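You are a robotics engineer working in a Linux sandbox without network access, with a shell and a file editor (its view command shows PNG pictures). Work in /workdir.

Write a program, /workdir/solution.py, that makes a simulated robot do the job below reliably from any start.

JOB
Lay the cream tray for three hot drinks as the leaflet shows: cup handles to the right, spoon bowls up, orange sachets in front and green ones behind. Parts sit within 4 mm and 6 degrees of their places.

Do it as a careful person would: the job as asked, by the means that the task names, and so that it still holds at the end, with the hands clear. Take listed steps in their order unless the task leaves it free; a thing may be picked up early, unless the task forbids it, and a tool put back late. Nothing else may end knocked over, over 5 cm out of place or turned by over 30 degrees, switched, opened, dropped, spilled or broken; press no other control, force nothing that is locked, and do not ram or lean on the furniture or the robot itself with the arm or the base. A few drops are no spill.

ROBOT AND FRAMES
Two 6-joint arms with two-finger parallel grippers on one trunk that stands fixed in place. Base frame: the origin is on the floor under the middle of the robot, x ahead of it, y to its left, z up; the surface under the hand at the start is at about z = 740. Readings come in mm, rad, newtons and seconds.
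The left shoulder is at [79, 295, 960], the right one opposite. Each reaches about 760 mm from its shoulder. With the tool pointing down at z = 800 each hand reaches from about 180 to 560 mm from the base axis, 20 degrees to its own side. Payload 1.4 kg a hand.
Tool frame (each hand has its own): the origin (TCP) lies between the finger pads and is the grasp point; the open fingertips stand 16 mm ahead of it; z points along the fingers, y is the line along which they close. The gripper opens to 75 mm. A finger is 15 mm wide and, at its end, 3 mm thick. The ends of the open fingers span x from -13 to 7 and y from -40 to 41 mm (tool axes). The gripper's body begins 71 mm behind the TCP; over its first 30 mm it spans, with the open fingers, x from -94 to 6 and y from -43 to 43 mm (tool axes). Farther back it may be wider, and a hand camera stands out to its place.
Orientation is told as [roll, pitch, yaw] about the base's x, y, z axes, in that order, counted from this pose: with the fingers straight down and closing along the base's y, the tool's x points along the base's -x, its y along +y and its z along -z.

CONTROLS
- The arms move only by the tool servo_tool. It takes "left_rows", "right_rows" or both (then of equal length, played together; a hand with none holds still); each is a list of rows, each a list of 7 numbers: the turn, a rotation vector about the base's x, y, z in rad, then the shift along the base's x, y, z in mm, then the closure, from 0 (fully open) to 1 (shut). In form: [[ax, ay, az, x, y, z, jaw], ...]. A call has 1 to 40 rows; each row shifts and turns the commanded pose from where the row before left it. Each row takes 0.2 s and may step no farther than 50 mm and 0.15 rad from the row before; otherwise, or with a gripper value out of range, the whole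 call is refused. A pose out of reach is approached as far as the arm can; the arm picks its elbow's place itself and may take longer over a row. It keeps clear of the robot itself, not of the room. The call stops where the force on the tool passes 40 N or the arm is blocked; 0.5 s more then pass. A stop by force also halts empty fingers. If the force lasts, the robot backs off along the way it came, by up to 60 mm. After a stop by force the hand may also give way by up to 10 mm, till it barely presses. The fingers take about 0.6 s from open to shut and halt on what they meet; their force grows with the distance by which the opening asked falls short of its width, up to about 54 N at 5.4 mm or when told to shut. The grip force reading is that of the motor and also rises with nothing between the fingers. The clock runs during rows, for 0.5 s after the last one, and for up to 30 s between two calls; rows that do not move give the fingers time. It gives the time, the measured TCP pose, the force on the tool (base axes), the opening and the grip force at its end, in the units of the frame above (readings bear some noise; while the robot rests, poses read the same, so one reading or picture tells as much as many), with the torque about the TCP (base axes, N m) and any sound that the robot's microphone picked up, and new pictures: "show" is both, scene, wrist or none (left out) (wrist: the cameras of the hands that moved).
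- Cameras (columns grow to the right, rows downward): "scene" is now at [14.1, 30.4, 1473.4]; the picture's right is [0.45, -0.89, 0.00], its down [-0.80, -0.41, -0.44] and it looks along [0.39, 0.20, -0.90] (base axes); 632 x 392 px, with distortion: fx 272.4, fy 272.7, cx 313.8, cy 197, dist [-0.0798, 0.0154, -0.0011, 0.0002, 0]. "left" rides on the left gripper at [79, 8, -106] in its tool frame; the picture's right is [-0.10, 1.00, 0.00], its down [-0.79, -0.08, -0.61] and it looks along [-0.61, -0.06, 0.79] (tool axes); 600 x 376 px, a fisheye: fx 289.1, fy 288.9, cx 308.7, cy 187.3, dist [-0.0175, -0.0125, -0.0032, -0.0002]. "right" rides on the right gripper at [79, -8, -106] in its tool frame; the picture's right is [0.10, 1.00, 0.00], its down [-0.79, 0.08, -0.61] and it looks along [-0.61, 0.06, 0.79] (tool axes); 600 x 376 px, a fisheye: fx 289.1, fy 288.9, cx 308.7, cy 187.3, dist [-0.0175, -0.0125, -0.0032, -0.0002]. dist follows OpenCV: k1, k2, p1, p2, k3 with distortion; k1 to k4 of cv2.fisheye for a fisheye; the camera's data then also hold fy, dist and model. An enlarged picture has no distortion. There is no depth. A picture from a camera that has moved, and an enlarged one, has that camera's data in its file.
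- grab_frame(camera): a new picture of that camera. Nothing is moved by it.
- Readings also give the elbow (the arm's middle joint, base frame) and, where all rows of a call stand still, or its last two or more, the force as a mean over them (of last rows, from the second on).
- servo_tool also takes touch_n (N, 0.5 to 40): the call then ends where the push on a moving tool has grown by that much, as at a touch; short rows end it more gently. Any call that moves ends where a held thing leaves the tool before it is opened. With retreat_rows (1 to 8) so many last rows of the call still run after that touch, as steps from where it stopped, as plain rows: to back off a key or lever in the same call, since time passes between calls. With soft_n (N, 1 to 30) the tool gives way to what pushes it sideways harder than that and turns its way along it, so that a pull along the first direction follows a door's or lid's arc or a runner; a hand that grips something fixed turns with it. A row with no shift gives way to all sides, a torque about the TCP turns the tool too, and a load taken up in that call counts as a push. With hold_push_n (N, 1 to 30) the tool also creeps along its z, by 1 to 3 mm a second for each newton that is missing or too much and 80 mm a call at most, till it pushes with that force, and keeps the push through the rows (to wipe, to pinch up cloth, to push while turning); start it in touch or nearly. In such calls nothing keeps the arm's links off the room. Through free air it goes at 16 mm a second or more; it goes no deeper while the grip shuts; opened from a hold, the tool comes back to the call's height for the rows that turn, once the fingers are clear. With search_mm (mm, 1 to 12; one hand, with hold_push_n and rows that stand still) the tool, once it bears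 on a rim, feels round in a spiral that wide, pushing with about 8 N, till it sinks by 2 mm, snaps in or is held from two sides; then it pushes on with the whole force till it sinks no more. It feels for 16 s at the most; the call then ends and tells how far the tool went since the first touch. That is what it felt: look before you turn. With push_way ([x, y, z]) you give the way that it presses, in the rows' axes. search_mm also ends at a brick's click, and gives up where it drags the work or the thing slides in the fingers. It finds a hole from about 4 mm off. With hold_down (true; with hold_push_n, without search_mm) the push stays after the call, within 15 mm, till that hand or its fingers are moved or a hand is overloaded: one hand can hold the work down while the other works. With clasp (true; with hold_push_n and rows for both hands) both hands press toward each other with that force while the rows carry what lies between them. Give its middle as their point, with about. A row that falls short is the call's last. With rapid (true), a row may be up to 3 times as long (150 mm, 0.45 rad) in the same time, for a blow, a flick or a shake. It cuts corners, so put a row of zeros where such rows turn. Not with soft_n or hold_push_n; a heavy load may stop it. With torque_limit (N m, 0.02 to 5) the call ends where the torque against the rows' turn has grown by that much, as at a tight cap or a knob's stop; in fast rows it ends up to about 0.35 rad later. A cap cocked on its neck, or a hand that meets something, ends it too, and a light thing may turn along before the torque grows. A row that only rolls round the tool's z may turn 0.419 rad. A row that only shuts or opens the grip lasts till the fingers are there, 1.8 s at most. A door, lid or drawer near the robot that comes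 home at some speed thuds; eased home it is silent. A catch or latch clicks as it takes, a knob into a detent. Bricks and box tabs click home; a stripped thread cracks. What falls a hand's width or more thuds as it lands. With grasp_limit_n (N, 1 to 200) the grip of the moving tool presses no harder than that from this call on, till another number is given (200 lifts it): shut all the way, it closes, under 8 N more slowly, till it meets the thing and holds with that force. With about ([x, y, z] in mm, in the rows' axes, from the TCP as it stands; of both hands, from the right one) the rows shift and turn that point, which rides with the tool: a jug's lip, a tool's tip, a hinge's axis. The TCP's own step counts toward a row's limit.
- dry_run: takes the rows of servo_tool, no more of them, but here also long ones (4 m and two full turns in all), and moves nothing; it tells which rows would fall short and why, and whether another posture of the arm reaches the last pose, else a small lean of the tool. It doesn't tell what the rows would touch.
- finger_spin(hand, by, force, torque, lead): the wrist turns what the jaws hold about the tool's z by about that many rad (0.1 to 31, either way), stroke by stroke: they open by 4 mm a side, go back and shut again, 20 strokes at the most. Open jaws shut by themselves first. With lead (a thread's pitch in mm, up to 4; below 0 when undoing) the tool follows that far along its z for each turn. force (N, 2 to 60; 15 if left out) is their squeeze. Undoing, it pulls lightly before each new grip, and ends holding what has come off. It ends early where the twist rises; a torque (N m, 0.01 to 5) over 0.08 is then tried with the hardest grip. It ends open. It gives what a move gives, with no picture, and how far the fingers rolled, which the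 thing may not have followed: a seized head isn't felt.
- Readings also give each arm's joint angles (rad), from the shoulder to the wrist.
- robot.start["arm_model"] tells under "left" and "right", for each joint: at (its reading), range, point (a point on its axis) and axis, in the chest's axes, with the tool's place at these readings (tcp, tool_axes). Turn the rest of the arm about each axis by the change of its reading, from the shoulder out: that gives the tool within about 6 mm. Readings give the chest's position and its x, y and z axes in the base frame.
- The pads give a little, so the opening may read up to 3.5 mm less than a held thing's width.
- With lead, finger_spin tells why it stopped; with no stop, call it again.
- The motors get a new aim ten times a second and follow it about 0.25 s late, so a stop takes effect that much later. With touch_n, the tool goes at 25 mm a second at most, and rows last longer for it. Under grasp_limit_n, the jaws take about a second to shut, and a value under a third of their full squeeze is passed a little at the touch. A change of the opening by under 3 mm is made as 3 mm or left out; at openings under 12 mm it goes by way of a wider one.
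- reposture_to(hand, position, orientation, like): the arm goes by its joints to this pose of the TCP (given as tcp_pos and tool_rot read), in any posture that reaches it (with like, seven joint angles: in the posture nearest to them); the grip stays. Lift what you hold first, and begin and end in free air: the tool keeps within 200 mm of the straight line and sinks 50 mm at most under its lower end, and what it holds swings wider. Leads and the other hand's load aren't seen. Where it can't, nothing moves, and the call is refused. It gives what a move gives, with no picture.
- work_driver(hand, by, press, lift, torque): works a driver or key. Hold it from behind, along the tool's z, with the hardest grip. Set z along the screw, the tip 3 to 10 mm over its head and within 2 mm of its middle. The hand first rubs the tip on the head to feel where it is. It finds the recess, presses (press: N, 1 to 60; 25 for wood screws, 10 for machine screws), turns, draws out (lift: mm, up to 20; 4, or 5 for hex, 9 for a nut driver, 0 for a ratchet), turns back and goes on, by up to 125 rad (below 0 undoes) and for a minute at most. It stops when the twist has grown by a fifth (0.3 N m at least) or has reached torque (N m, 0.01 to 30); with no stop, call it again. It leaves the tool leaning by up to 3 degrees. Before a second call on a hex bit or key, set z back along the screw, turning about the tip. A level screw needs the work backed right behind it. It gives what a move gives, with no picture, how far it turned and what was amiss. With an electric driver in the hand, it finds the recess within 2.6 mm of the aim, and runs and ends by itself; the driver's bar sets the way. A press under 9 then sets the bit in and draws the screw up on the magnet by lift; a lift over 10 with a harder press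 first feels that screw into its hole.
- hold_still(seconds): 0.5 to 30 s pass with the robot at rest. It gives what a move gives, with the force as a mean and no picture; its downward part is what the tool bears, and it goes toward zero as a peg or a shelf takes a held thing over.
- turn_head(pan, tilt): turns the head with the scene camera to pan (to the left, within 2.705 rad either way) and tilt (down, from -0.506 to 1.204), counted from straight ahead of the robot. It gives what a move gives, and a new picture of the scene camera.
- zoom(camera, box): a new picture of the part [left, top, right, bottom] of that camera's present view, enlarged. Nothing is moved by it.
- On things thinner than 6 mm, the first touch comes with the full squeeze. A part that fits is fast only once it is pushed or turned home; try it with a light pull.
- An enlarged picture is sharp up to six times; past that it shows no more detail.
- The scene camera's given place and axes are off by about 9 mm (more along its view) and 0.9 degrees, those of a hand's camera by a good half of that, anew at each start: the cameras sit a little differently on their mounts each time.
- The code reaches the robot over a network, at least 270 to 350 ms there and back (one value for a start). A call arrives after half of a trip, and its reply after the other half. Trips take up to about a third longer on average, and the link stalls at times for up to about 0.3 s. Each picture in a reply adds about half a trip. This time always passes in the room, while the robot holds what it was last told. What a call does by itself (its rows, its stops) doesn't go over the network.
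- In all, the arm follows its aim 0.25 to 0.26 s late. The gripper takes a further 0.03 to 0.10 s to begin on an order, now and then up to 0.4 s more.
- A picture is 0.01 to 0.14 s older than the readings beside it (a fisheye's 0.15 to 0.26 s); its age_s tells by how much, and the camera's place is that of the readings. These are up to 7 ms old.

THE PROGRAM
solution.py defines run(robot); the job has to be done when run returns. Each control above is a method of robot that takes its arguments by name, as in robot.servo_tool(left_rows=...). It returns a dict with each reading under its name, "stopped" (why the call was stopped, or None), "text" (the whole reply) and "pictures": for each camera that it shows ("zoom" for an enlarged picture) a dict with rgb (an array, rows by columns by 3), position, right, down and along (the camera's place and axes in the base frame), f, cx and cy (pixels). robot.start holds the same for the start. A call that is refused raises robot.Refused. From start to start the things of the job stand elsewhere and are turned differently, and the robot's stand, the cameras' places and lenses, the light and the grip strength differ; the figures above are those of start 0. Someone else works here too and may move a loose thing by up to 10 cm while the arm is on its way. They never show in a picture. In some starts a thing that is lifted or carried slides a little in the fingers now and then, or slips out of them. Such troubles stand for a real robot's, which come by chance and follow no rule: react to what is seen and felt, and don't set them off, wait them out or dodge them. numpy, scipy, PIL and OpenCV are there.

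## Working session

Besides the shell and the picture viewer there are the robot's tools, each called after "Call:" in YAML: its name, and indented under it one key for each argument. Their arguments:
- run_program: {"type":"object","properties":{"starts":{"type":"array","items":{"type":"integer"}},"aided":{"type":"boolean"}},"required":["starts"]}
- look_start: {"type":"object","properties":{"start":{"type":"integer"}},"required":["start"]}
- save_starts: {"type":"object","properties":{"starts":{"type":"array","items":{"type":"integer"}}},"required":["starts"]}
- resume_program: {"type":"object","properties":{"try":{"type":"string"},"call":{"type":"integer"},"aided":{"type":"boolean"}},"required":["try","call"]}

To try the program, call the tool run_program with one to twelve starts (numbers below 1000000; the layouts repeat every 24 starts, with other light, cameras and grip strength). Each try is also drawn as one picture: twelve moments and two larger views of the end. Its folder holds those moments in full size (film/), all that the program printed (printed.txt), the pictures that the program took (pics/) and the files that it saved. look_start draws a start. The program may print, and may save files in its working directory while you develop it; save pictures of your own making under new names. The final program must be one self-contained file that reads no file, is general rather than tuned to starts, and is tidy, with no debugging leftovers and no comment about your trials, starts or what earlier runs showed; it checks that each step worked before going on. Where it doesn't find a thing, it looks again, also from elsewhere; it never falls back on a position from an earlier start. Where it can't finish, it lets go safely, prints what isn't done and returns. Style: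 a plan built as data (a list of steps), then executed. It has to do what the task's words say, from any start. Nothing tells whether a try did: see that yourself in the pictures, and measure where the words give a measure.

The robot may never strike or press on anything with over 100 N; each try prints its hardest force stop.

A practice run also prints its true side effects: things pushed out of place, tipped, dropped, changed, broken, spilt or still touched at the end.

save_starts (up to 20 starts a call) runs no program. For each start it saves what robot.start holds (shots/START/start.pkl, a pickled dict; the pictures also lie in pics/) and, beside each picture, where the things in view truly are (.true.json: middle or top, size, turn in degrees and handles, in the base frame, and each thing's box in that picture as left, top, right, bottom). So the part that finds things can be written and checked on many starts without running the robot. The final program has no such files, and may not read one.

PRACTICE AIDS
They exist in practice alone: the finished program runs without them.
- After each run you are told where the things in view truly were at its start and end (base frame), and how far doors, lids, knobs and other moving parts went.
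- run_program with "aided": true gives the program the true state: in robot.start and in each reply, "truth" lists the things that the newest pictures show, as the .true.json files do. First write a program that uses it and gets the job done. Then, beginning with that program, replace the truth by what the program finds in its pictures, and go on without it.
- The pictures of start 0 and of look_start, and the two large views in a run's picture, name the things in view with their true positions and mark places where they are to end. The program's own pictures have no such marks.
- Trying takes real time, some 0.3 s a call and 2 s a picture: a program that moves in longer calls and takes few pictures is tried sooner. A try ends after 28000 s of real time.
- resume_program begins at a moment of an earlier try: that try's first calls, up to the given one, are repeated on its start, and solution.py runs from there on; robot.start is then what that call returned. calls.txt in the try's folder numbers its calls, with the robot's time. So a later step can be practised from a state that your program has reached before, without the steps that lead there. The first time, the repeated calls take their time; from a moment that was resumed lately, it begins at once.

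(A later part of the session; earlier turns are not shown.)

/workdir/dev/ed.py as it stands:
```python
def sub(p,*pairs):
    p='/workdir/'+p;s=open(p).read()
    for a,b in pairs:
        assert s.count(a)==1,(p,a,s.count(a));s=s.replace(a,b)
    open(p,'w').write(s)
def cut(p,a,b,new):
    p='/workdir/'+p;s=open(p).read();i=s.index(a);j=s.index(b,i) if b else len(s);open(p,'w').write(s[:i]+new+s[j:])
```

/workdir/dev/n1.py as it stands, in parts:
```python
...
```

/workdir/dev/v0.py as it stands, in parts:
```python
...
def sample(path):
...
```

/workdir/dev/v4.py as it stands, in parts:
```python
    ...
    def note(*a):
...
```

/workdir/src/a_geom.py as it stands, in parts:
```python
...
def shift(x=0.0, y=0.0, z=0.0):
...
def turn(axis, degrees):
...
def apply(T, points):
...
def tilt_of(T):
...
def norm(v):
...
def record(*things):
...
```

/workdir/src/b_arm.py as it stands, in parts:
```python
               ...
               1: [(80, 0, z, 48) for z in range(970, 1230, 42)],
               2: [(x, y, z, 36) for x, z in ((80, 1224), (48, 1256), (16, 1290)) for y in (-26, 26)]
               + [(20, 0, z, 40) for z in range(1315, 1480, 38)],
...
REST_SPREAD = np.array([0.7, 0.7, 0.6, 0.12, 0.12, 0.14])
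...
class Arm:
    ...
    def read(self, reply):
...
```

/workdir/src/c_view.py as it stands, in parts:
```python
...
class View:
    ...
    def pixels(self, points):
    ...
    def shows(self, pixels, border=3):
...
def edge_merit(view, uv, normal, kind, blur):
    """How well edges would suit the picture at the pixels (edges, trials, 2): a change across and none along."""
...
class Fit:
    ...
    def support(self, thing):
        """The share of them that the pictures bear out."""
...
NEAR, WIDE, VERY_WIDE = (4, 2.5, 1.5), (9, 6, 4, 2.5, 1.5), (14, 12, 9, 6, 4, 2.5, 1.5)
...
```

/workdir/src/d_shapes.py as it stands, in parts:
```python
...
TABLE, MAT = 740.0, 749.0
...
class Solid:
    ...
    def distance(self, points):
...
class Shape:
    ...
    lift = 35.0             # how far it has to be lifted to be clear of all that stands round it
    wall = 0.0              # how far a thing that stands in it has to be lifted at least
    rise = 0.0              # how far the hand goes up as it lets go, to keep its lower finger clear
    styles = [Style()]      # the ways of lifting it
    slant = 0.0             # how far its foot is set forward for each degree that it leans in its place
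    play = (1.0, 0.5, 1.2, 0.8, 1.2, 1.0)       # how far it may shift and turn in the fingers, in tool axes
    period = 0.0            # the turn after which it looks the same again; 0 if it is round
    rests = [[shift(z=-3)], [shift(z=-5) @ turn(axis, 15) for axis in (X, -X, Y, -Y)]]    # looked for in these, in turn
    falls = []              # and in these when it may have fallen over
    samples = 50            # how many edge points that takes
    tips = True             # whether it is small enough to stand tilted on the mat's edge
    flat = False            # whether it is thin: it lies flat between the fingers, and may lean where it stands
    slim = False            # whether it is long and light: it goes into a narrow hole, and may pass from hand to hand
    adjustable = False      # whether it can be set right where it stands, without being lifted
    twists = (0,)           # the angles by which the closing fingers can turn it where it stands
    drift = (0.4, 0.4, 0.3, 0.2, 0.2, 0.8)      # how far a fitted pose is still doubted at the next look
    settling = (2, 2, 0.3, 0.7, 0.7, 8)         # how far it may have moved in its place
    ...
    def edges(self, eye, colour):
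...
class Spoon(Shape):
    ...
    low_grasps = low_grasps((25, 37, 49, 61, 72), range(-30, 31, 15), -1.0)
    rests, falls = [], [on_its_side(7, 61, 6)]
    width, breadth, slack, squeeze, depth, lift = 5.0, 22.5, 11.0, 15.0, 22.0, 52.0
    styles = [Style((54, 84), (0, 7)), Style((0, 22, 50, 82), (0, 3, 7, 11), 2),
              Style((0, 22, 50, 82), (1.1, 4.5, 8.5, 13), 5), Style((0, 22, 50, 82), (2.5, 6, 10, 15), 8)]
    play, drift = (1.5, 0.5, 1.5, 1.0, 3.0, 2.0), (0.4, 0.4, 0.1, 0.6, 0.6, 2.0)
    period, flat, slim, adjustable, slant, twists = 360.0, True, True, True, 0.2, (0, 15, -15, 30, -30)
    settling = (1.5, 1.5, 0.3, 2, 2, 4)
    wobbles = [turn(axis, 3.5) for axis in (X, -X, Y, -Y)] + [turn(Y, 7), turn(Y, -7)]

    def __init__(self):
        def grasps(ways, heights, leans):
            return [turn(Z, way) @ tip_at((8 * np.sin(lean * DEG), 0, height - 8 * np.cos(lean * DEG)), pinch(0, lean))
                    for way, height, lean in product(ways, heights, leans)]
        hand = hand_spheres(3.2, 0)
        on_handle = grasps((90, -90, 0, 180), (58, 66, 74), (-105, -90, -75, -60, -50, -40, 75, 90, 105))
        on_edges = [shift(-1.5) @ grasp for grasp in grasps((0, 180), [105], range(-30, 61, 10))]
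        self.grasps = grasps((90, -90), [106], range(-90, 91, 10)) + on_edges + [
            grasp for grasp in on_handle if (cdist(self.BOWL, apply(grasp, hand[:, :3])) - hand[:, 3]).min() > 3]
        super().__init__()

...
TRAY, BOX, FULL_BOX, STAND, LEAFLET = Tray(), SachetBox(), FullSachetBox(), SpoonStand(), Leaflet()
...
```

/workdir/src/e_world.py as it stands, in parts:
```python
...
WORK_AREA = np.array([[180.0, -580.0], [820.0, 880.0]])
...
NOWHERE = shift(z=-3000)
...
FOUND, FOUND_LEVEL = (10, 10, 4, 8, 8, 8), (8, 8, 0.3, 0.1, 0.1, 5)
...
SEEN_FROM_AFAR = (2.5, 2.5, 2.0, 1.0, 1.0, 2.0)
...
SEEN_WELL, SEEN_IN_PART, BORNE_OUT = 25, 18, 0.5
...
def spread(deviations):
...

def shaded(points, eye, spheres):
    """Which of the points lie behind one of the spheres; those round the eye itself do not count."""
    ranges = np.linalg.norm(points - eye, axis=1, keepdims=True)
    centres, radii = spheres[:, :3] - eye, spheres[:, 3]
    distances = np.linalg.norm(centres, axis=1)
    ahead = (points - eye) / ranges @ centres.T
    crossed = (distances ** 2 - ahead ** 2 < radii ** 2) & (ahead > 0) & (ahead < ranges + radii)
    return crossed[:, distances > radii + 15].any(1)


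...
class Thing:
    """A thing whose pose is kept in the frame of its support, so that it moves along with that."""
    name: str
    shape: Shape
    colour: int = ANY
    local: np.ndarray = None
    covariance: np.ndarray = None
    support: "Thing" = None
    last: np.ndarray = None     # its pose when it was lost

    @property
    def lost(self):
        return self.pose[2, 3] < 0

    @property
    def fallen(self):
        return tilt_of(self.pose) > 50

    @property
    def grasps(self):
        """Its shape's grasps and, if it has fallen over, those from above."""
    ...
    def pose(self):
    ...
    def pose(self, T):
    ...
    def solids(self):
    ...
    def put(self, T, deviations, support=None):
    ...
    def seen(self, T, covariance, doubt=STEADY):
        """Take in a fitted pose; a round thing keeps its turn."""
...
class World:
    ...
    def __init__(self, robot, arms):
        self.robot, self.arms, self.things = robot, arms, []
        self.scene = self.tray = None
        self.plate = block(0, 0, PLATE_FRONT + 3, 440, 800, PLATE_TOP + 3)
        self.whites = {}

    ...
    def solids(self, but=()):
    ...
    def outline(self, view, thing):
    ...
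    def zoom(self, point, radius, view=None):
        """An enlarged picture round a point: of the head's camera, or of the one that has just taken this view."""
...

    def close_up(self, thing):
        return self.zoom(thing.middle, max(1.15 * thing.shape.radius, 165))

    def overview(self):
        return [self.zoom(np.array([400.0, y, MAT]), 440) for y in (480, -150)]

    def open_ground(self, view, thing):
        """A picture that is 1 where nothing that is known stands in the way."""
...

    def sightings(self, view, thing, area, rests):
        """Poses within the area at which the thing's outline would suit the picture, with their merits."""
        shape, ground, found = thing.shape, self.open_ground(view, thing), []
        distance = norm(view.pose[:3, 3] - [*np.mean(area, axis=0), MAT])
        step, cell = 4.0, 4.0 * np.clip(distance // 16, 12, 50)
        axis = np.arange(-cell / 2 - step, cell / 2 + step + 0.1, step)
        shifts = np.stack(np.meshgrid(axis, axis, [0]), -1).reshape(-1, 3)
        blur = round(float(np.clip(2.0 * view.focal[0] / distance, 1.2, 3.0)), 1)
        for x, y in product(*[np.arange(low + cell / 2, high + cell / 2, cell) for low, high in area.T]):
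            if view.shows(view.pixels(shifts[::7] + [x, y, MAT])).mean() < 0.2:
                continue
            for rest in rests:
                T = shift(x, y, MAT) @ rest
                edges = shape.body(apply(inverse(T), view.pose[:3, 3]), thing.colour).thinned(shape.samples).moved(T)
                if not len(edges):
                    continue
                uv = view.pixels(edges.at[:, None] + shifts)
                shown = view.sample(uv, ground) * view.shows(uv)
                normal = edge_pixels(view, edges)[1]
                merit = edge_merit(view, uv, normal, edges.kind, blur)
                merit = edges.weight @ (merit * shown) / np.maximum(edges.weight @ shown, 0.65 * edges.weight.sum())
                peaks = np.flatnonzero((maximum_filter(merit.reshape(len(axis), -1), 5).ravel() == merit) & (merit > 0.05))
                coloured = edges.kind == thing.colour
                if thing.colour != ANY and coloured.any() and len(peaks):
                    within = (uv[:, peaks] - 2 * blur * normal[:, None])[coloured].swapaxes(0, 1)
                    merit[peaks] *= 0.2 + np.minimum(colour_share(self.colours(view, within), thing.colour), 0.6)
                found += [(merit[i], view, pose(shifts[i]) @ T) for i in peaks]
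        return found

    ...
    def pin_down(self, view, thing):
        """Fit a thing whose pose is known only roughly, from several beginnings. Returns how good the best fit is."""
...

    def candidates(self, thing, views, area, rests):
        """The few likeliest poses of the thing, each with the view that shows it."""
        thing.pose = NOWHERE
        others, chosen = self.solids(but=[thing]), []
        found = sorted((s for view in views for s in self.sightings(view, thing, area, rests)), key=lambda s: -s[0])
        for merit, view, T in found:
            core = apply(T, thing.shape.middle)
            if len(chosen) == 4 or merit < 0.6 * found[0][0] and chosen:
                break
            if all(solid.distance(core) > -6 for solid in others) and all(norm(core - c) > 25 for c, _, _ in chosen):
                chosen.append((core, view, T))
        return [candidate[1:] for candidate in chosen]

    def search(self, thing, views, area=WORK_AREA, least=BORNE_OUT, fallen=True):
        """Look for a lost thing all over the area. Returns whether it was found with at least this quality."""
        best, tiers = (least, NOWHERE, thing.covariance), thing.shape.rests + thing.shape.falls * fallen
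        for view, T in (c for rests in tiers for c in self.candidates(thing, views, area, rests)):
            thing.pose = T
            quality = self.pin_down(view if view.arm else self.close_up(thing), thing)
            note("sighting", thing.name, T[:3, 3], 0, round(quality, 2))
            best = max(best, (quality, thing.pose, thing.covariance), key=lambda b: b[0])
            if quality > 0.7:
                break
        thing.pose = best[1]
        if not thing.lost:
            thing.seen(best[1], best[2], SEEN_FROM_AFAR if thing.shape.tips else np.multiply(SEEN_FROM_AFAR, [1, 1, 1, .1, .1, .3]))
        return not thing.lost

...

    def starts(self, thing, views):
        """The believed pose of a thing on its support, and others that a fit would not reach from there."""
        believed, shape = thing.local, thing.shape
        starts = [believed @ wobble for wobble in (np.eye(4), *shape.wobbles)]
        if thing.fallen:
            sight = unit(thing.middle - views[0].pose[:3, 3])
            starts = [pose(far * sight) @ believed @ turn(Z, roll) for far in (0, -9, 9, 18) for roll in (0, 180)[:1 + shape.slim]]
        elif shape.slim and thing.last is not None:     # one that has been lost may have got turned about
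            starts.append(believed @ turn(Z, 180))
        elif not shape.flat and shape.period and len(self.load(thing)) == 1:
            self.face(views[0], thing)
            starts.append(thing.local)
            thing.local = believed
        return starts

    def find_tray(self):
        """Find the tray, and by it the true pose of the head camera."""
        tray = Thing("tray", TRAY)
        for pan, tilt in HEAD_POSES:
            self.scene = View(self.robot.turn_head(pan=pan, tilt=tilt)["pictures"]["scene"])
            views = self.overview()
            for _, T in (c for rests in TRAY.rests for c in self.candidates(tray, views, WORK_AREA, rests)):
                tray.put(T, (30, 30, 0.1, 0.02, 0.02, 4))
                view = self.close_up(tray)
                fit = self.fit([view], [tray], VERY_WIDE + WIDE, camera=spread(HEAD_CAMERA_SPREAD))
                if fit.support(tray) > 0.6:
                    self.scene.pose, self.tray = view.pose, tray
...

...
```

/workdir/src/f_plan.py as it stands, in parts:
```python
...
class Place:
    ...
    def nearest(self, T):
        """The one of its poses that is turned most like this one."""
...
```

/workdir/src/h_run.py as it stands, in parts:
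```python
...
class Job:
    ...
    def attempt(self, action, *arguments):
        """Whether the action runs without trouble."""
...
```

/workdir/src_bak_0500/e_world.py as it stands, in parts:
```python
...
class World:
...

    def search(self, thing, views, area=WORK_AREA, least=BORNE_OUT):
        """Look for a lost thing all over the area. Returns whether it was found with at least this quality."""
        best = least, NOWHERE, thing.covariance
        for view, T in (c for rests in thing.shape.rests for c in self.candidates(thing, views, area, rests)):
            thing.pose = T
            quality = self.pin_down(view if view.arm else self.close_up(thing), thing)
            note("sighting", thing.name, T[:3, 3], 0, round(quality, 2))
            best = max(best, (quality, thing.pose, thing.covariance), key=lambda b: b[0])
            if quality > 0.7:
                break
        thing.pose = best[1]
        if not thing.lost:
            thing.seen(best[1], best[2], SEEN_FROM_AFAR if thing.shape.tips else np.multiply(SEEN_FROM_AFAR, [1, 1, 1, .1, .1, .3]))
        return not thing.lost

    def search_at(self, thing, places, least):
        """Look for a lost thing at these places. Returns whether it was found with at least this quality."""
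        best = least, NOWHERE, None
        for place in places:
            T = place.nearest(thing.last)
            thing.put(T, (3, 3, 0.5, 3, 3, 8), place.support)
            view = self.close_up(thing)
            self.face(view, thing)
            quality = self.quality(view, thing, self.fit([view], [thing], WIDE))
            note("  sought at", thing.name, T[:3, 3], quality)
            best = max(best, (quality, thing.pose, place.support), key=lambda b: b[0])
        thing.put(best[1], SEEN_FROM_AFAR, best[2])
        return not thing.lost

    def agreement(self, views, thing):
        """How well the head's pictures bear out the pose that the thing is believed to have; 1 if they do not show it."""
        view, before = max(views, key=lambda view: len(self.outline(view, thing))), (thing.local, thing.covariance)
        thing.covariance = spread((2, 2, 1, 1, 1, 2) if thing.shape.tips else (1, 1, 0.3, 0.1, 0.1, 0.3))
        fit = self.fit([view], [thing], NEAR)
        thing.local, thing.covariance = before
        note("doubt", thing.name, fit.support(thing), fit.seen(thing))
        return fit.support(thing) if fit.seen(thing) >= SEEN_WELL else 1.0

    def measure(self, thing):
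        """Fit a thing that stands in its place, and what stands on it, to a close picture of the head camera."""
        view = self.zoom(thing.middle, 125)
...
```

View /workdir/m.png

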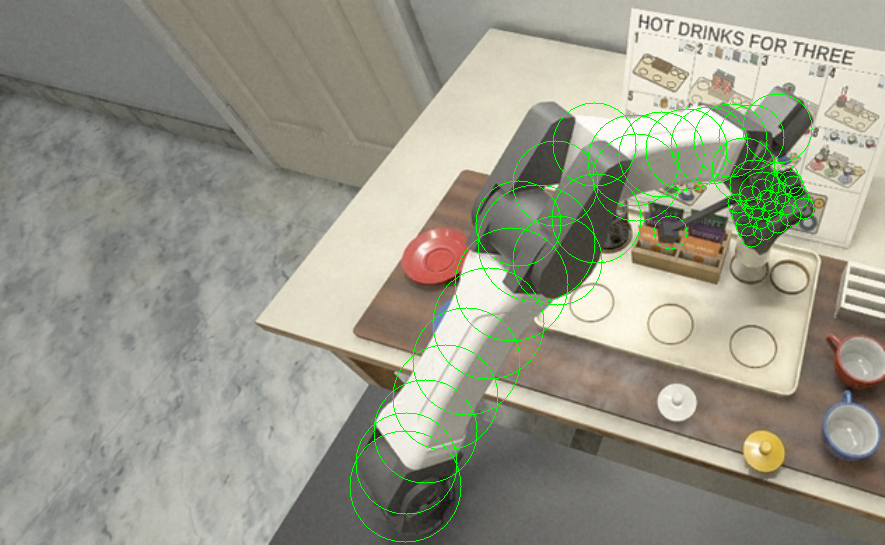

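```bash
cd /workdir; cat > dev/e.py <<'EOF'
from ed import *
sub('src/b_arm.py',("((80, 1224), (48, 1256), (16, 1290))","((80, 1224), (45, 1228), (12, 1240), (20, 1278))"))

# --- shapes: edge grasps sit higher and farther out; wobbles for the stand
sub('src/d_shapes.py',
("""        on_edges = [shift(-1.5) @ grasp for grasp in grasps((0, 180), [105], range(-30, 61, 10))]
""","""        on_edges = [shift(-1.5) @ grasp @ shift(-2.5) for grasp in grasps((0, 180), [107], range(-30, 46, 5))]
"""),
("""    wobbles = [turn(axis, 3.5) for axis in (X, -X, Y, -Y)] + [turn(Y, 7), turn(Y, -7)]
""","""    wobbles = [turn(axis, 3.5) for axis in (X, -X, Y, -Y)] + [shift(-lean / 4) @ turn(Y, lean) for lean in (6, -6, 10, -10)]
"""))

# --- world
sub('src/e_world.py',
("""    last: np.ndarray = None     # its pose when it was lost
""","""    last: np.ndarray = None     # its pose when it was lost
    backdrop: list = ()         # the head's pictures from when it was last seen standing
"""),
("""        self.scene = self.tray = None
""","""        self.scene = self.tray = None
        self.panorama = []      # the head's latest pictures of the whole table
"""),
("""    def overview(self):
        return [self.zoom(np.array([400.0, y, MAT]), 440) for y in (480, -150)]
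""","""    def look_over(self):
        self.panorama = [self.zoom(np.array([400.0, y, MAT]), 440) for y in (480, -150)]
"""),
("""    def sightings(self, view, thing, area, rests):
""","""    def novelty(self, thing):
        \"\"\"A function that tells at points whether the head's pictures have changed since the thing was seen standing.\"\"\"
        maps = []
        for old, new in zip(thing.backdrop, self.panorama):
            change = cv2.GaussianBlur(np.sqrt(new.rgb) - np.sqrt(old.rgb), (0, 0), 1.3)
            change = np.abs(change - cv2.GaussianBlur(change, (0, 0), 8)).max(-1)
            changed = cv2.dilate(np.float32(change > 5 * np.median(change)), np.ones((3, 3)))
            maps.append((new, np.maximum(changed, (1 - self.open_ground(new, thing)) / 3)))
        return lambda points: np.min([np.where(view.shows(view.pixels(points)), view.sample(view.pixels(points), image), 1)
                                      for view, image in maps], axis=0)

    def sightings(self, view, thing, area, rests, novelty):
"""),
("""                merit = edge_merit(view, uv, normal, edges.kind, blur)
""","""                merit = edge_merit(view, uv, normal, edges.kind, blur) * novelty(edges.at[:, None] + shifts)
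"""),
("""    def candidates(self, thing, views, area, rests):
        \"\"\"The few likeliest poses of the thing, each with the view that shows it.\"\"\"
        thing.pose = NOWHERE
        others, chosen = self.solids(but=[thing]), []
        found = sorted((s for view in views for s in self.sightings(view, thing, area, rests)), key=lambda s: -s[0])
""","""    def has_room(self, thing, T):
        return all(solid.distance(apply(T, thing.shape.middle)) > -6 for solid in self.solids(but=[thing]))

    def candidates(self, thing, views, area, rests, novelty=anywhere):
        \"\"\"The few likeliest poses of the thing, each with the view that shows it.\"\"\"
        thing.pose, chosen = NOWHERE, []
        found = sorted((s for view in views for s in self.sightings(view, thing, area, rests, novelty)), key=lambda s: -s[0])
"""),
("""            if all(solid.distance(core) > -6 for solid in others) and all(norm(core - c) > 25 for c, _, _ in chosen):
""","""            if all(norm(core - c) > 25 for c, _, _ in chosen) and self.has_room(thing, T):
"""),
("""def shaded(points""","""def anywhere(points):
    return np.ones(points.shape[:-1])


def shaded(points"""),
)
cut('src/e_world.py',"    def search(self, thing","    def starts(self",'''    def search(self, thing, views, area=WORK_AREA, least=BORNE_OUT):
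        """Look for a lost thing all over the area. Returns whether it was found with at least this quality.

        Many edges look like a fallen thing's, so one counts only where the picture has changed.
        """
        best, tiers = (least, NOWHERE, thing.covariance), [(rests, anywhere) for rests in thing.shape.rests]
        tiers += [(thing.shape.falls, self.novelty(thing))] if thing.shape.falls and thing.backdrop else []
        for view, T, novelty in ((*c, novelty) for rests, novelty in tiers for c in self.candidates(thing, views, area, rests, novelty)):
            thing.pose = T
            view = view if view.arm else self.close_up(thing)
            quality = self.pin_down(view, thing) * self.has_room(thing, thing.pose)
            if quality:
                quality *= min(1, 1.5 * novelty(apply(thing.pose, self.outline(view, thing).at)).mean())
            note("sighting", thing.name, T[:3, 3], tilt_of(T), round(quality, 2))
            best = max(best, (quality, thing.pose, thing.covariance), key=lambda b: b[0])
            if quality > 0.7:
                break
        thing.pose = best[1]
        if not thing.lost:
            thing.seen(best[1], best[2], SEEN_FROM_AFAR if thing.shape.tips else np.multiply(SEEN_FROM_AFAR, [1, 1, 1, .1, .1, .3]))
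        return not thing.lost

    def search_at(self, thing, places):
        """Look for a lost thing at these places. Returns the best fit's quality, pose and support; it stays lost."""
        best = 0.0, NOWHERE, None
        for place in places:
            thing.put(place.nearest(thing.last), FOUND, place.support)
            view = self.close_up(thing)
            fit, thing.pose = self.best_fit([view], thing, WIDE, (3, 3, 0.5, 3, 3, 12))
            quality = self.quality(view, thing, fit)
            note("  sought at", thing.name, thing.pose[:3, 3], quality)
            best = max(best, (quality, thing.pose, place.support), key=lambda b: b[0])
        thing.put(NOWHERE, FOUND)
        return best

    def agreement(self, thing, hand_views=()):
        """How well the latest pictures bear out the pose that the thing is believed to have; 1 if they do not show it."""
        view, before = max([*self.panorama, *hand_views], key=lambda view: len(self.outline(view, thing))), (thing.local, thing.covariance)
        for again in (False, True):
            view = self.zoom(thing.middle, max(1.15 * thing.shape.radius, 165), view if view.arm else None) if again else view
            thing.covariance = spread((2, 2, 1, 1, 1, 2) if thing.shape.tips else (1, 1, 0.3, 0.1, 0.1, 0.3))
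            fit = self.fit([view], [thing], NEAR)
            thing.local, thing.covariance = before
            note("doubt", thing.name, fit.support(thing), fit.seen(thing))
            if fit.seen(thing) < SEEN_WELL or fit.support(thing) >= BORNE_OUT:
                break
        return fit.support(thing) if fit.seen(thing) >= SEEN_WELL else 1.0

    def best_fit(self, views, thing, reaches, deviations):
        """The best of the fits from several beginnings, and its pose."""
        before, attempts = (thing.local, thing.covariance), []
        for start in self.starts(thing, views):
            thing.local, thing.covariance = start, spread(deviations)
            fit = self.fit(views, [thing], reaches)
            attempts.append((fit.support(thing) - 2.5 * bool(attempts) / max(fit.seen(thing), 1), fit, thing.pose))
        thing.local, thing.covariance = before
        return max(attempts, key=lambda attempt: attempt[0])[1:]

    def measure(self, thing, hand_views=()):
        """Fit a thing, and what stands on it, to a close picture of the head camera and to any of a hand's."""
        views, load = [self.zoom(thing.middle, 125), *hand_views], self.load(thing)
        for each in load:
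            fit, T = self.best_fit(views, each, WIDE if hand_views else WIDE[1:], FOUND if each.fallen else each.shape.settling)
            if fit.seen(each) >= SEEN_IN_PART and fit.support(each) > BORNE_OUT - 0.1 * bool(hand_views):
                each.seen(T, fit.covariance[6:, 6:])
                for view in hand_views if each is thing else ():
                    self.fit([view], [], NEAR, [thing], spread(REST_SPREAD))
            note("measure", each, fit)
        record(self, views[0], views[1:], load, [each.pose for each in load])

''')
sub('src/e_world.py',
("""            views = self.overview()
            for _, T in (c for rests in TRAY.rests for c in self.candidates(tray, views, WORK_AREA, rests)):
""","""            self.look_over()
            for _, T in (c for rests in TRAY.rests for c in self.candidates(tray, self.panorama, WORK_AREA, rests)):
"""),
("""    def close_up(self, thing):
        return self.zoom(thing.middle, max(1.15 * thing.shape.radius, 165))
""","""    def close_up(self, thing, view=None):
        return self.zoom(thing.middle, max(1.15 * thing.shape.radius, 165), view)
"""),
("self.zoom(thing.middle, max(1.15 * thing.shape.radius, 165), view if view.arm else None) if again else view","self.close_up(thing) if again else view"),
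("    def close_up(self, thing, view=None):\n        return self.zoom(thing.middle, max(1.15 * thing.shape.radius, 165), view)\n","    def close_up(self, thing):\n        return self.zoom(thing.middle, max(1.15 * thing.shape.radius, 165))\n"),
("            view = self.close_up(thing) if again else view\n","            view = self.close_up(thing) if again and not view.arm else view\n"),
)
import re
s=open('/workdir/src/d_shapes.py').read()
s=re.sub(r"\[(on_its_side\([^)]*\))\]",r"\1",s).replace("falls = []              # and in these when","falls = []              # and in these if")
open('/workdir/src/d_shapes.py','w').write(s)
EOF
cd dev; python3 e.py; cd ..; grep -n "falls" src/d_shapes.py; python3 dev/n1.py | tail -1
```

```text
238:    falls = []              # and in these if it may have fallen over
373:    rests, falls = [], on_its_side(8, 41, 8)
407:    rests, falls = [], on_its_side(7, 61, 6)
451:    low_grasps, falls = low_grasps((36, 46), range(20, 61, 10), 9), on_its_side(33, 36, 15)
489:    low_grasps, falls = low_grasps((22, 32), range(20, 61, 10), 8), on_its_side(24, 25, 15)
529:    falls = on_its_side(32, 26, 15, 80)
[1765.      1.      0.47    0.92    0.      1.06    0.75    1.26   -0.47    0.5    -0.6    -2.4 ]
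```

View /workdir/m.png

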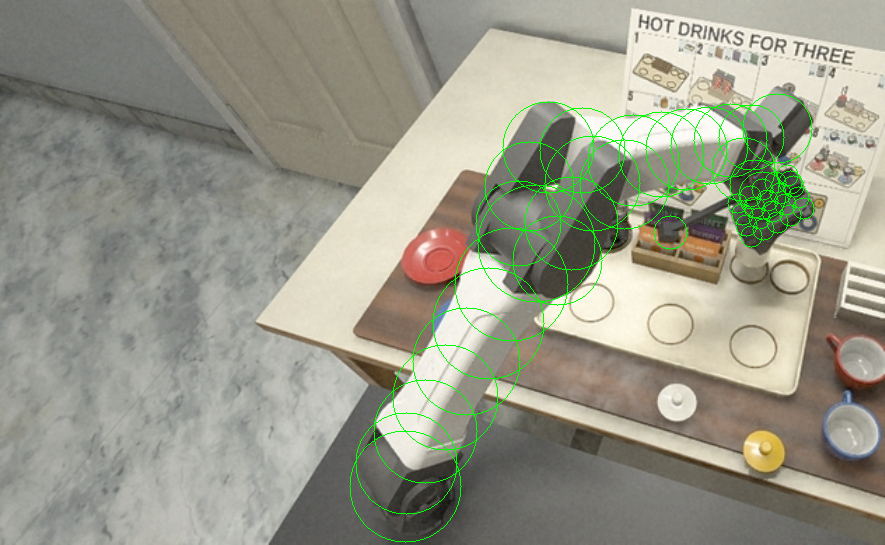

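```bash
cd /workdir; wc -l src/*.py; cat src/h_run.py
```

```text
    95 src/a_geom.py
   297 src/b_arm.py
   254 src/c_view.py
   567 src/d_shapes.py
   540 src/e_world.py
   318 src/f_plan.py
   293 src/g_skills.py
   306 src/h_run.py
  2670 total


# ------------------------------------------------------------------ the job

ROUGH, FINE, FINEST = (6.5, 12.0), (3.0, 4.5), (1.6, 2.5)      # mm and degrees that are aimed at
ALLOWED = (3.8, 5.7)                                            # and those that will do in the end
MOST_MOVES = 9


@dataclass(eq=False)
class Step:
    """Bring a thing of this name to a pose in the frame of its support."""
    name: str
    support: str
    pose: np.ndarray
    rim: float
    lift: float = 35.0
    period: float = 0.0
    aim: tuple = FINE


def make_plan():
    def on_tray(xy):
        return shift(*xy, TRAY.FLOOR)
    slots, drinks = slot_places(*TRAY.RACK), ("blue", "green", "red")
    rows = ("orange", "orange", "purple", "purple", "green", "green")

    def cutlery(aim):
        yield Step("holder", "tray", on_tray(TRAY.HOLDER_RING), 6.2, period=120, aim=aim)
        for tube in HOLDER.TUBES:
            yield Step("spoon", "holder", tube @ shift(z=HOLDER.FLOOR), HOLDER.TUBE_TOP - HOLDER.FLOOR, HOLDER.wall, 360)
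    return [*(Step(rows[i] + " sachet", "tray", on_tray(slots[i]), 33.4, 92, 360) for i in (5, 3, 1, 4, 2, 0)),
            *cutlery(ROUGH),        # the spoons push the holder about as they go in,
            *cutlery(FINEST),       # so it is set right when all are in
            *(Step(colour + " jar", "tray", on_tray(ring), 6.1) for colour, ring in TRAY.JAR_RINGS.items()),
            *(Step(colour + " lid", colour + " jar", shift(z=JAR.HEIGHT - LID.SEAT), LID.SEAT) for colour in TRAY.JAR_RINGS),
            *(Step(colour + " saucer", "tray", on_tray(TRAY.SAUCER_RINGS[colour]), 2.1) for colour in drinks),
            *(Step(colour + " cup", colour + " saucer", upright(0, 0, SAUCER.WELL, -90), 2.7, 40, 360) for colour in drinks[::-1])]


INVENTORY = [("box", FULL_BOX, WHITE), ("stand", STAND, ANY),
             *((f"{colour} {kind}", shape, COLOURS[colour]) for kind, shape in (("cup", CUP), ("saucer", SAUCER))
               for colour in ("red", "green", "blue")),
             ("holder", HOLDER, BLACK),
             *((f"{colour} {kind}", shape, COLOURS[colour]) for kind, shape in (("jar", JAR), ("lid", LID))
               for colour in ("yellow", "white"))]


class Job:
    """Works through a plan, always at the first step that the table does not show to be done."""

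    def __init__(self, robot, plan):
        self.plan, self.arms = plan, [Arm(robot, "left"), Arm(robot, "right")]
        self.world = World(robot, self.arms)
        self.hands, self.moves, self.placings = Hands(self.world), Counter(), Counter()
        self.measured = []      # the things that have been measured since the last move
        self.troubles = (Trouble, robot.Refused, ValueError)

    def named(self, name):
        return [thing for thing in self.world.things if thing.name == name and not thing.lost]

    def survey(self):
        """Find everything with the head's camera, calibrate the hands, and look with them for what is still missing."""
        world = self.world
        for arm in self.arms:
            arm.swing([PARKED[arm.name]])
        world.find_tray()
        world.find_plate()
        world.search(world.expect("leaflet", LEAFLET, ANY), [world.zoom(apply(world.tray.pose, [250, 0, 110]), 400)],
                     world.tray.pose[:2, 3] + [[120, -100], [300, 100]])
        views = world.overview()
        for entry in INVENTORY:
            world.search(world.expect(*entry), views, fallen=False)
            self.unpack()
        for arm in self.arms:
            self.hands.calibrate(arm)

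    def unpack(self):
        """Add the sachets and the spoons once the box and the stand are found."""
        for box in self.named("box"):
            if box.shape is FULL_BOX:
                self.world.find_sachets(box)
        for stand in self.named("stand"):
            if not any(thing.shape is SPOON for thing in self.world.things):
                self.world.find_spoons(stand)

    def review(self):
        """Check that everything is where it is believed to be, and look for whatever is not."""
        world, views = self.world, self.world.overview()
        things = sorted((thing for thing in world.things if thing.shape is not LEAFLET), key=lambda thing: thing.level)
        for thing in things:
            if thing.lost or thing in [arm.held for arm in self.arms]:
                continue
            agreement = world.agreement(views, thing)
            if agreement < BORNE_OUT:
                agreement = world.agreement([world.close_up(thing)], thing)
            if agreement < BORNE_OUT:
                note("MOVED", thing.name, agreement)
                before = thing.local, thing.covariance, thing.support
                thing.lose()
                if not self.find(thing, views, max(BORNE_OUT, agreement + 0.2)) and agreement > 0.35:
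                    thing.local, thing.covariance, thing.support = before
        for thing in things:
            if thing.lost and not thing.support and not self.find(thing, views):
                self.hands.look_about(thing)
        self.unpack()

    def find(self, thing, views, least=BORNE_OUT):
        """Look for a lost thing: in the places near where it was, then round that spot, then everywhere."""
        world, spot = self.world, thing.last[:2, 3]
        places = [place for place in self.nests(thing) if norm(place.poses()[0][:2, 3] - spot) < 80]
        quality, T, support = world.search_at(thing, places)
        near = np.clip(spot + [[-150], [150]], *WORK_AREA)
        if quality > 0.8 or not world.search(thing, [world.zoom(np.r_[spot, MAT], 230)], near, max(least, quality)):
            if quality > least + 0.08:
                thing.put(T, SEEN_FROM_AFAR, support)
            else:
                world.search(thing, views, WORK_AREA, least)
        note("FOUND", thing.name, not thing.lost, thing.pose[:3, 3], tilt_of(thing.pose), thing.last[:3, 3])
        return not thing.lost

    def place(self, step):
        """The step's place, turned as the tray is as far as its support allows; None if that is not known."""
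        for support in self.named(step.support):
            twist, period = yaw_of(self.world.tray.pose) - yaw_of(support.pose), support.shape.period
            local = turn(Z, twist - wrap(twist, period) if period else twist) @ step.pose
            return Place(support, local, step.rim, step.lift, step.period)
        return None

    def nests(self, thing):
        """The free places in which a thing of this shape can stand."""
        tray, kind = self.world.tray, thing.name.split()[-1]
        places = [self.place(step) for step in self.plan if step.name.endswith(kind)]
        if thing.shape is SACHET:
            places += [Place(box, shift(x, y, BOX.FLOOR), 33.8, SACHET.lift, 360)
                       for box in self.named("box") for x, y in slot_places(0, 0)]
        elif thing.shape is SPOON:
            places = [replace(place, period=30) for place in places if place]
            places += [Place(stand, shift(x, 0, STAND.FLOOR), 41.5, SPOON.lift, 30)
                       for stand in self.named("stand") for x in STAND.HOLES]
        elif thing.shape is CUP:
            places = [replace(place, period=45) for place in places if place]
        elif thing.shape.tips:
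            places += [Place(tray, shift(*ring, TRAY.FLOOR), 2.1) for ring in TRAY.SAUCER_RINGS.values()]
        others = [other for other in self.world.things if other.shape.tips and other is not thing]
        return [place for place in places if place and all(
            other is place.support or norm(other.pose[:3, 3] - place.poses()[0][:3, 3]) > 15 for other in others)]

    def occupant(self, step):
        place = self.place(step)
        return next((thing for thing in self.named(step.name) if place and place.holds(thing)), None)

    def error(self, step):
        """By how many mm and degrees the step's thing is off: on its support, and at last also on the tray."""
        thing, place = self.occupant(step), self.place(step)
        if thing is None:
            return np.full(2, np.inf)
        on_tray = [Place(self.world.tray, below.pose @ step.pose, period=step.period)
                   for below in self.plan[:self.plan.index(step)] if below.name == step.support and below.aim is not ROUGH]
        return np.max([each.error(thing) for each in (place, *on_tray)], axis=0)

    def is_done(self, step):
        riders = self.world.load(self.occupant(step))[1:]
        worth_refining = self.placings[step] < 2 and all(rider.shape.slim for rider in riders)
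        return np.all(self.error(step) < np.maximum(step.aim, 0 if worth_refining else ALLOWED))

    def next_step(self):
        """The first step that is not done; one that is only not exact is passed over when it has had its moves."""
        for step in self.plan:
            thing = self.occupant(step)
            if self.is_done(step) or thing and self.moves[step] >= MOST_MOVES:
                continue
            if thing and thing not in self.measured:
                self.measure(thing)
            if not self.is_done(step):
                return step
        return None

    def measure(self, thing):
        """Measure a thing that has been placed, along with a loose thing that carries it."""
        thing = thing.support if thing.support and thing.support.shape.tips else thing
        load = self.world.load(thing)
        closely = thing.fallen or load[-1].shape.slim and len(load) > 1
        if not (closely and self.attempt(self.hands.inspect, thing)):
            self.world.measure(thing)
        self.measured += load

    def next_move(self, step, place):
        taken = [self.occupant(other) for other in self.plan]
        things = [self.occupant(step)] if self.occupant(step) else [t for t in self.named(step.name) if t not in taken]
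        if not place or not things:
            raise Trouble(f"the {step.name if place else step.support} cannot be found")
        moves, planner = [], self.hands.planner
        for thing in [thing for thing in things if thing.fallen] or things:
            if thing.fallen:
                self.measure(thing)
            loaded = len(self.world.load(thing)) > 1
            if isinstance(thing.shape, Holder):
                thing.shape = FULL_HOLDER if loaded else HOLDER
            nearly_right = place.holds(thing) and place.error(thing)[1] < 18
            if thing.shape.adjustable and nearly_right and (loaded or self.moves[step] % 3):
                moves += [planner.adjustment(arm, thing, place) for arm in self.arms]
                if np.isfinite(min(moves).cost):
                    break
            stations = [nest for nest in self.nests(thing) if not nest.holds(thing)]
            if thing.shape is SPOON:
                stations = [replace(place, period=30)] + [nest for nest in stations if thing.fallen and nest.support.shape is STAND]
            moves.append(planner.route(thing, place, stations))
        move = min(moves)
        if not np.isfinite(move.cost):
            if not move.thing.support:
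                move.thing.lose()
                self.hands.look_about(move.thing)
            raise Trouble(f"there is no way to bring the {step.name} to its place")
        note("route", move.thing.name, round(move.cost, 1), move.arm.name, move.goal is place, "A" if move.in_place else move.passed)
        return move

    def carry_out(self, step):
        """Make one move toward a step."""
        hands, place = self.hands, self.place(step)
        move = self.next_move(step, place)
        thing, self.measured = move.thing, []
        origin = next((nest for nest in self.nests(thing) if nest.holds(thing)), None) or Place(
            self.world.tray, inverse(self.world.tray.pose) @ thing.pose, 0.0, thing.lift, 360 if thing.fallen else 15)
        try:
            if move.in_place:
                hands.adjust(move.arm, thing, move.grasp, place, move.in_place)
            else:
                hands.pick(move.arm, thing, move.grasp)
                hands.put(hands.hand_over(move.arm, move.goal) if move.passed else move.arm, move.goal)
            self.placings[step] += move.goal is place
            for arm in self.arms:
                hands.park(arm)
            self.measure(thing)
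            if move.goal is place and not self.is_done(step):
                hands.planner.failures.append(move)
        except self.troubles as trouble:
            note("TROUBLE", trouble)
            hands.planner.failures.append(move)
            self.recover(thing, move.goal, origin)

    def attempt(self, action, *arguments):
        """Whether the action runs without trouble."""
        try:
            action(*arguments)
        except self.troubles as trouble:
            note("TROUBLE again", trouble)
            return False
        return True

    def get_clear(self, shape):
        """Draw both hands back and park the empty ones. Returns the arm that still holds something, if one does."""
        for _ in range(3):
            for arm in sorted(self.arms, key=lambda arm: bool(arm.held)):
                self.attempt(self.hands.withdraw, arm, shape)
            if all([self.attempt(self.hands.park, arm) for arm in self.arms]):
                break
        return next((arm for arm in self.arms if arm.held), None)

    def recover(self, thing, goal, origin):
        """Get the hands clear. If one still holds the thing, look about, and put it at its goal or else anywhere safe."""
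        arm = self.get_clear(thing.shape)
        if arm:
            self.attempt(self.review)
        for place, anyhow in ((goal, False), (origin, False), *((nest, True) for nest in [origin, *self.nests(thing)])):
            if arm and not place.support.lost:
                self.attempt(self.hands.put, arm, place, anyhow)
                arm = self.get_clear(thing.shape)
        if arm:
            self.attempt(self.hands.let_down, arm)
            self.get_clear(thing.shape)
        if thing.support:
            self.measure(thing)
        elif not thing.lost:
            thing.lose()

    def work(self):
        self.survey()
        while True:
            self.review()
            step = self.next_step()
            if step is None:
                for thing in filter(None, map(self.occupant, self.plan)):
                    if thing not in self.measured:
                        self.measure(thing)
                step = self.next_step()
            if step is None or self.moves[step] >= MOST_MOVES:
                return
            self.moves[step] += 1
            note("=====", step.name, self.moves[step])
            if not self.attempt(self.carry_out, step):
                self.moves[step] += MOST_MOVES // 3


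def run(robot):
    job = Job(robot, make_plan())
    note("job", job)
    try:
        job.work()
    except job.troubles as trouble:
        note("TROUBLE final", trouble)
        print("Stopped:", trouble)
    for step in {(step.name, step.pose.tobytes()): step for step in job.plan}.values():
        if not (job.world.tray and np.all(job.error(step) <= (4.0, 6.0))):
            print("Not done:", step.name, "on the", step.support)
    note("end", job)
```

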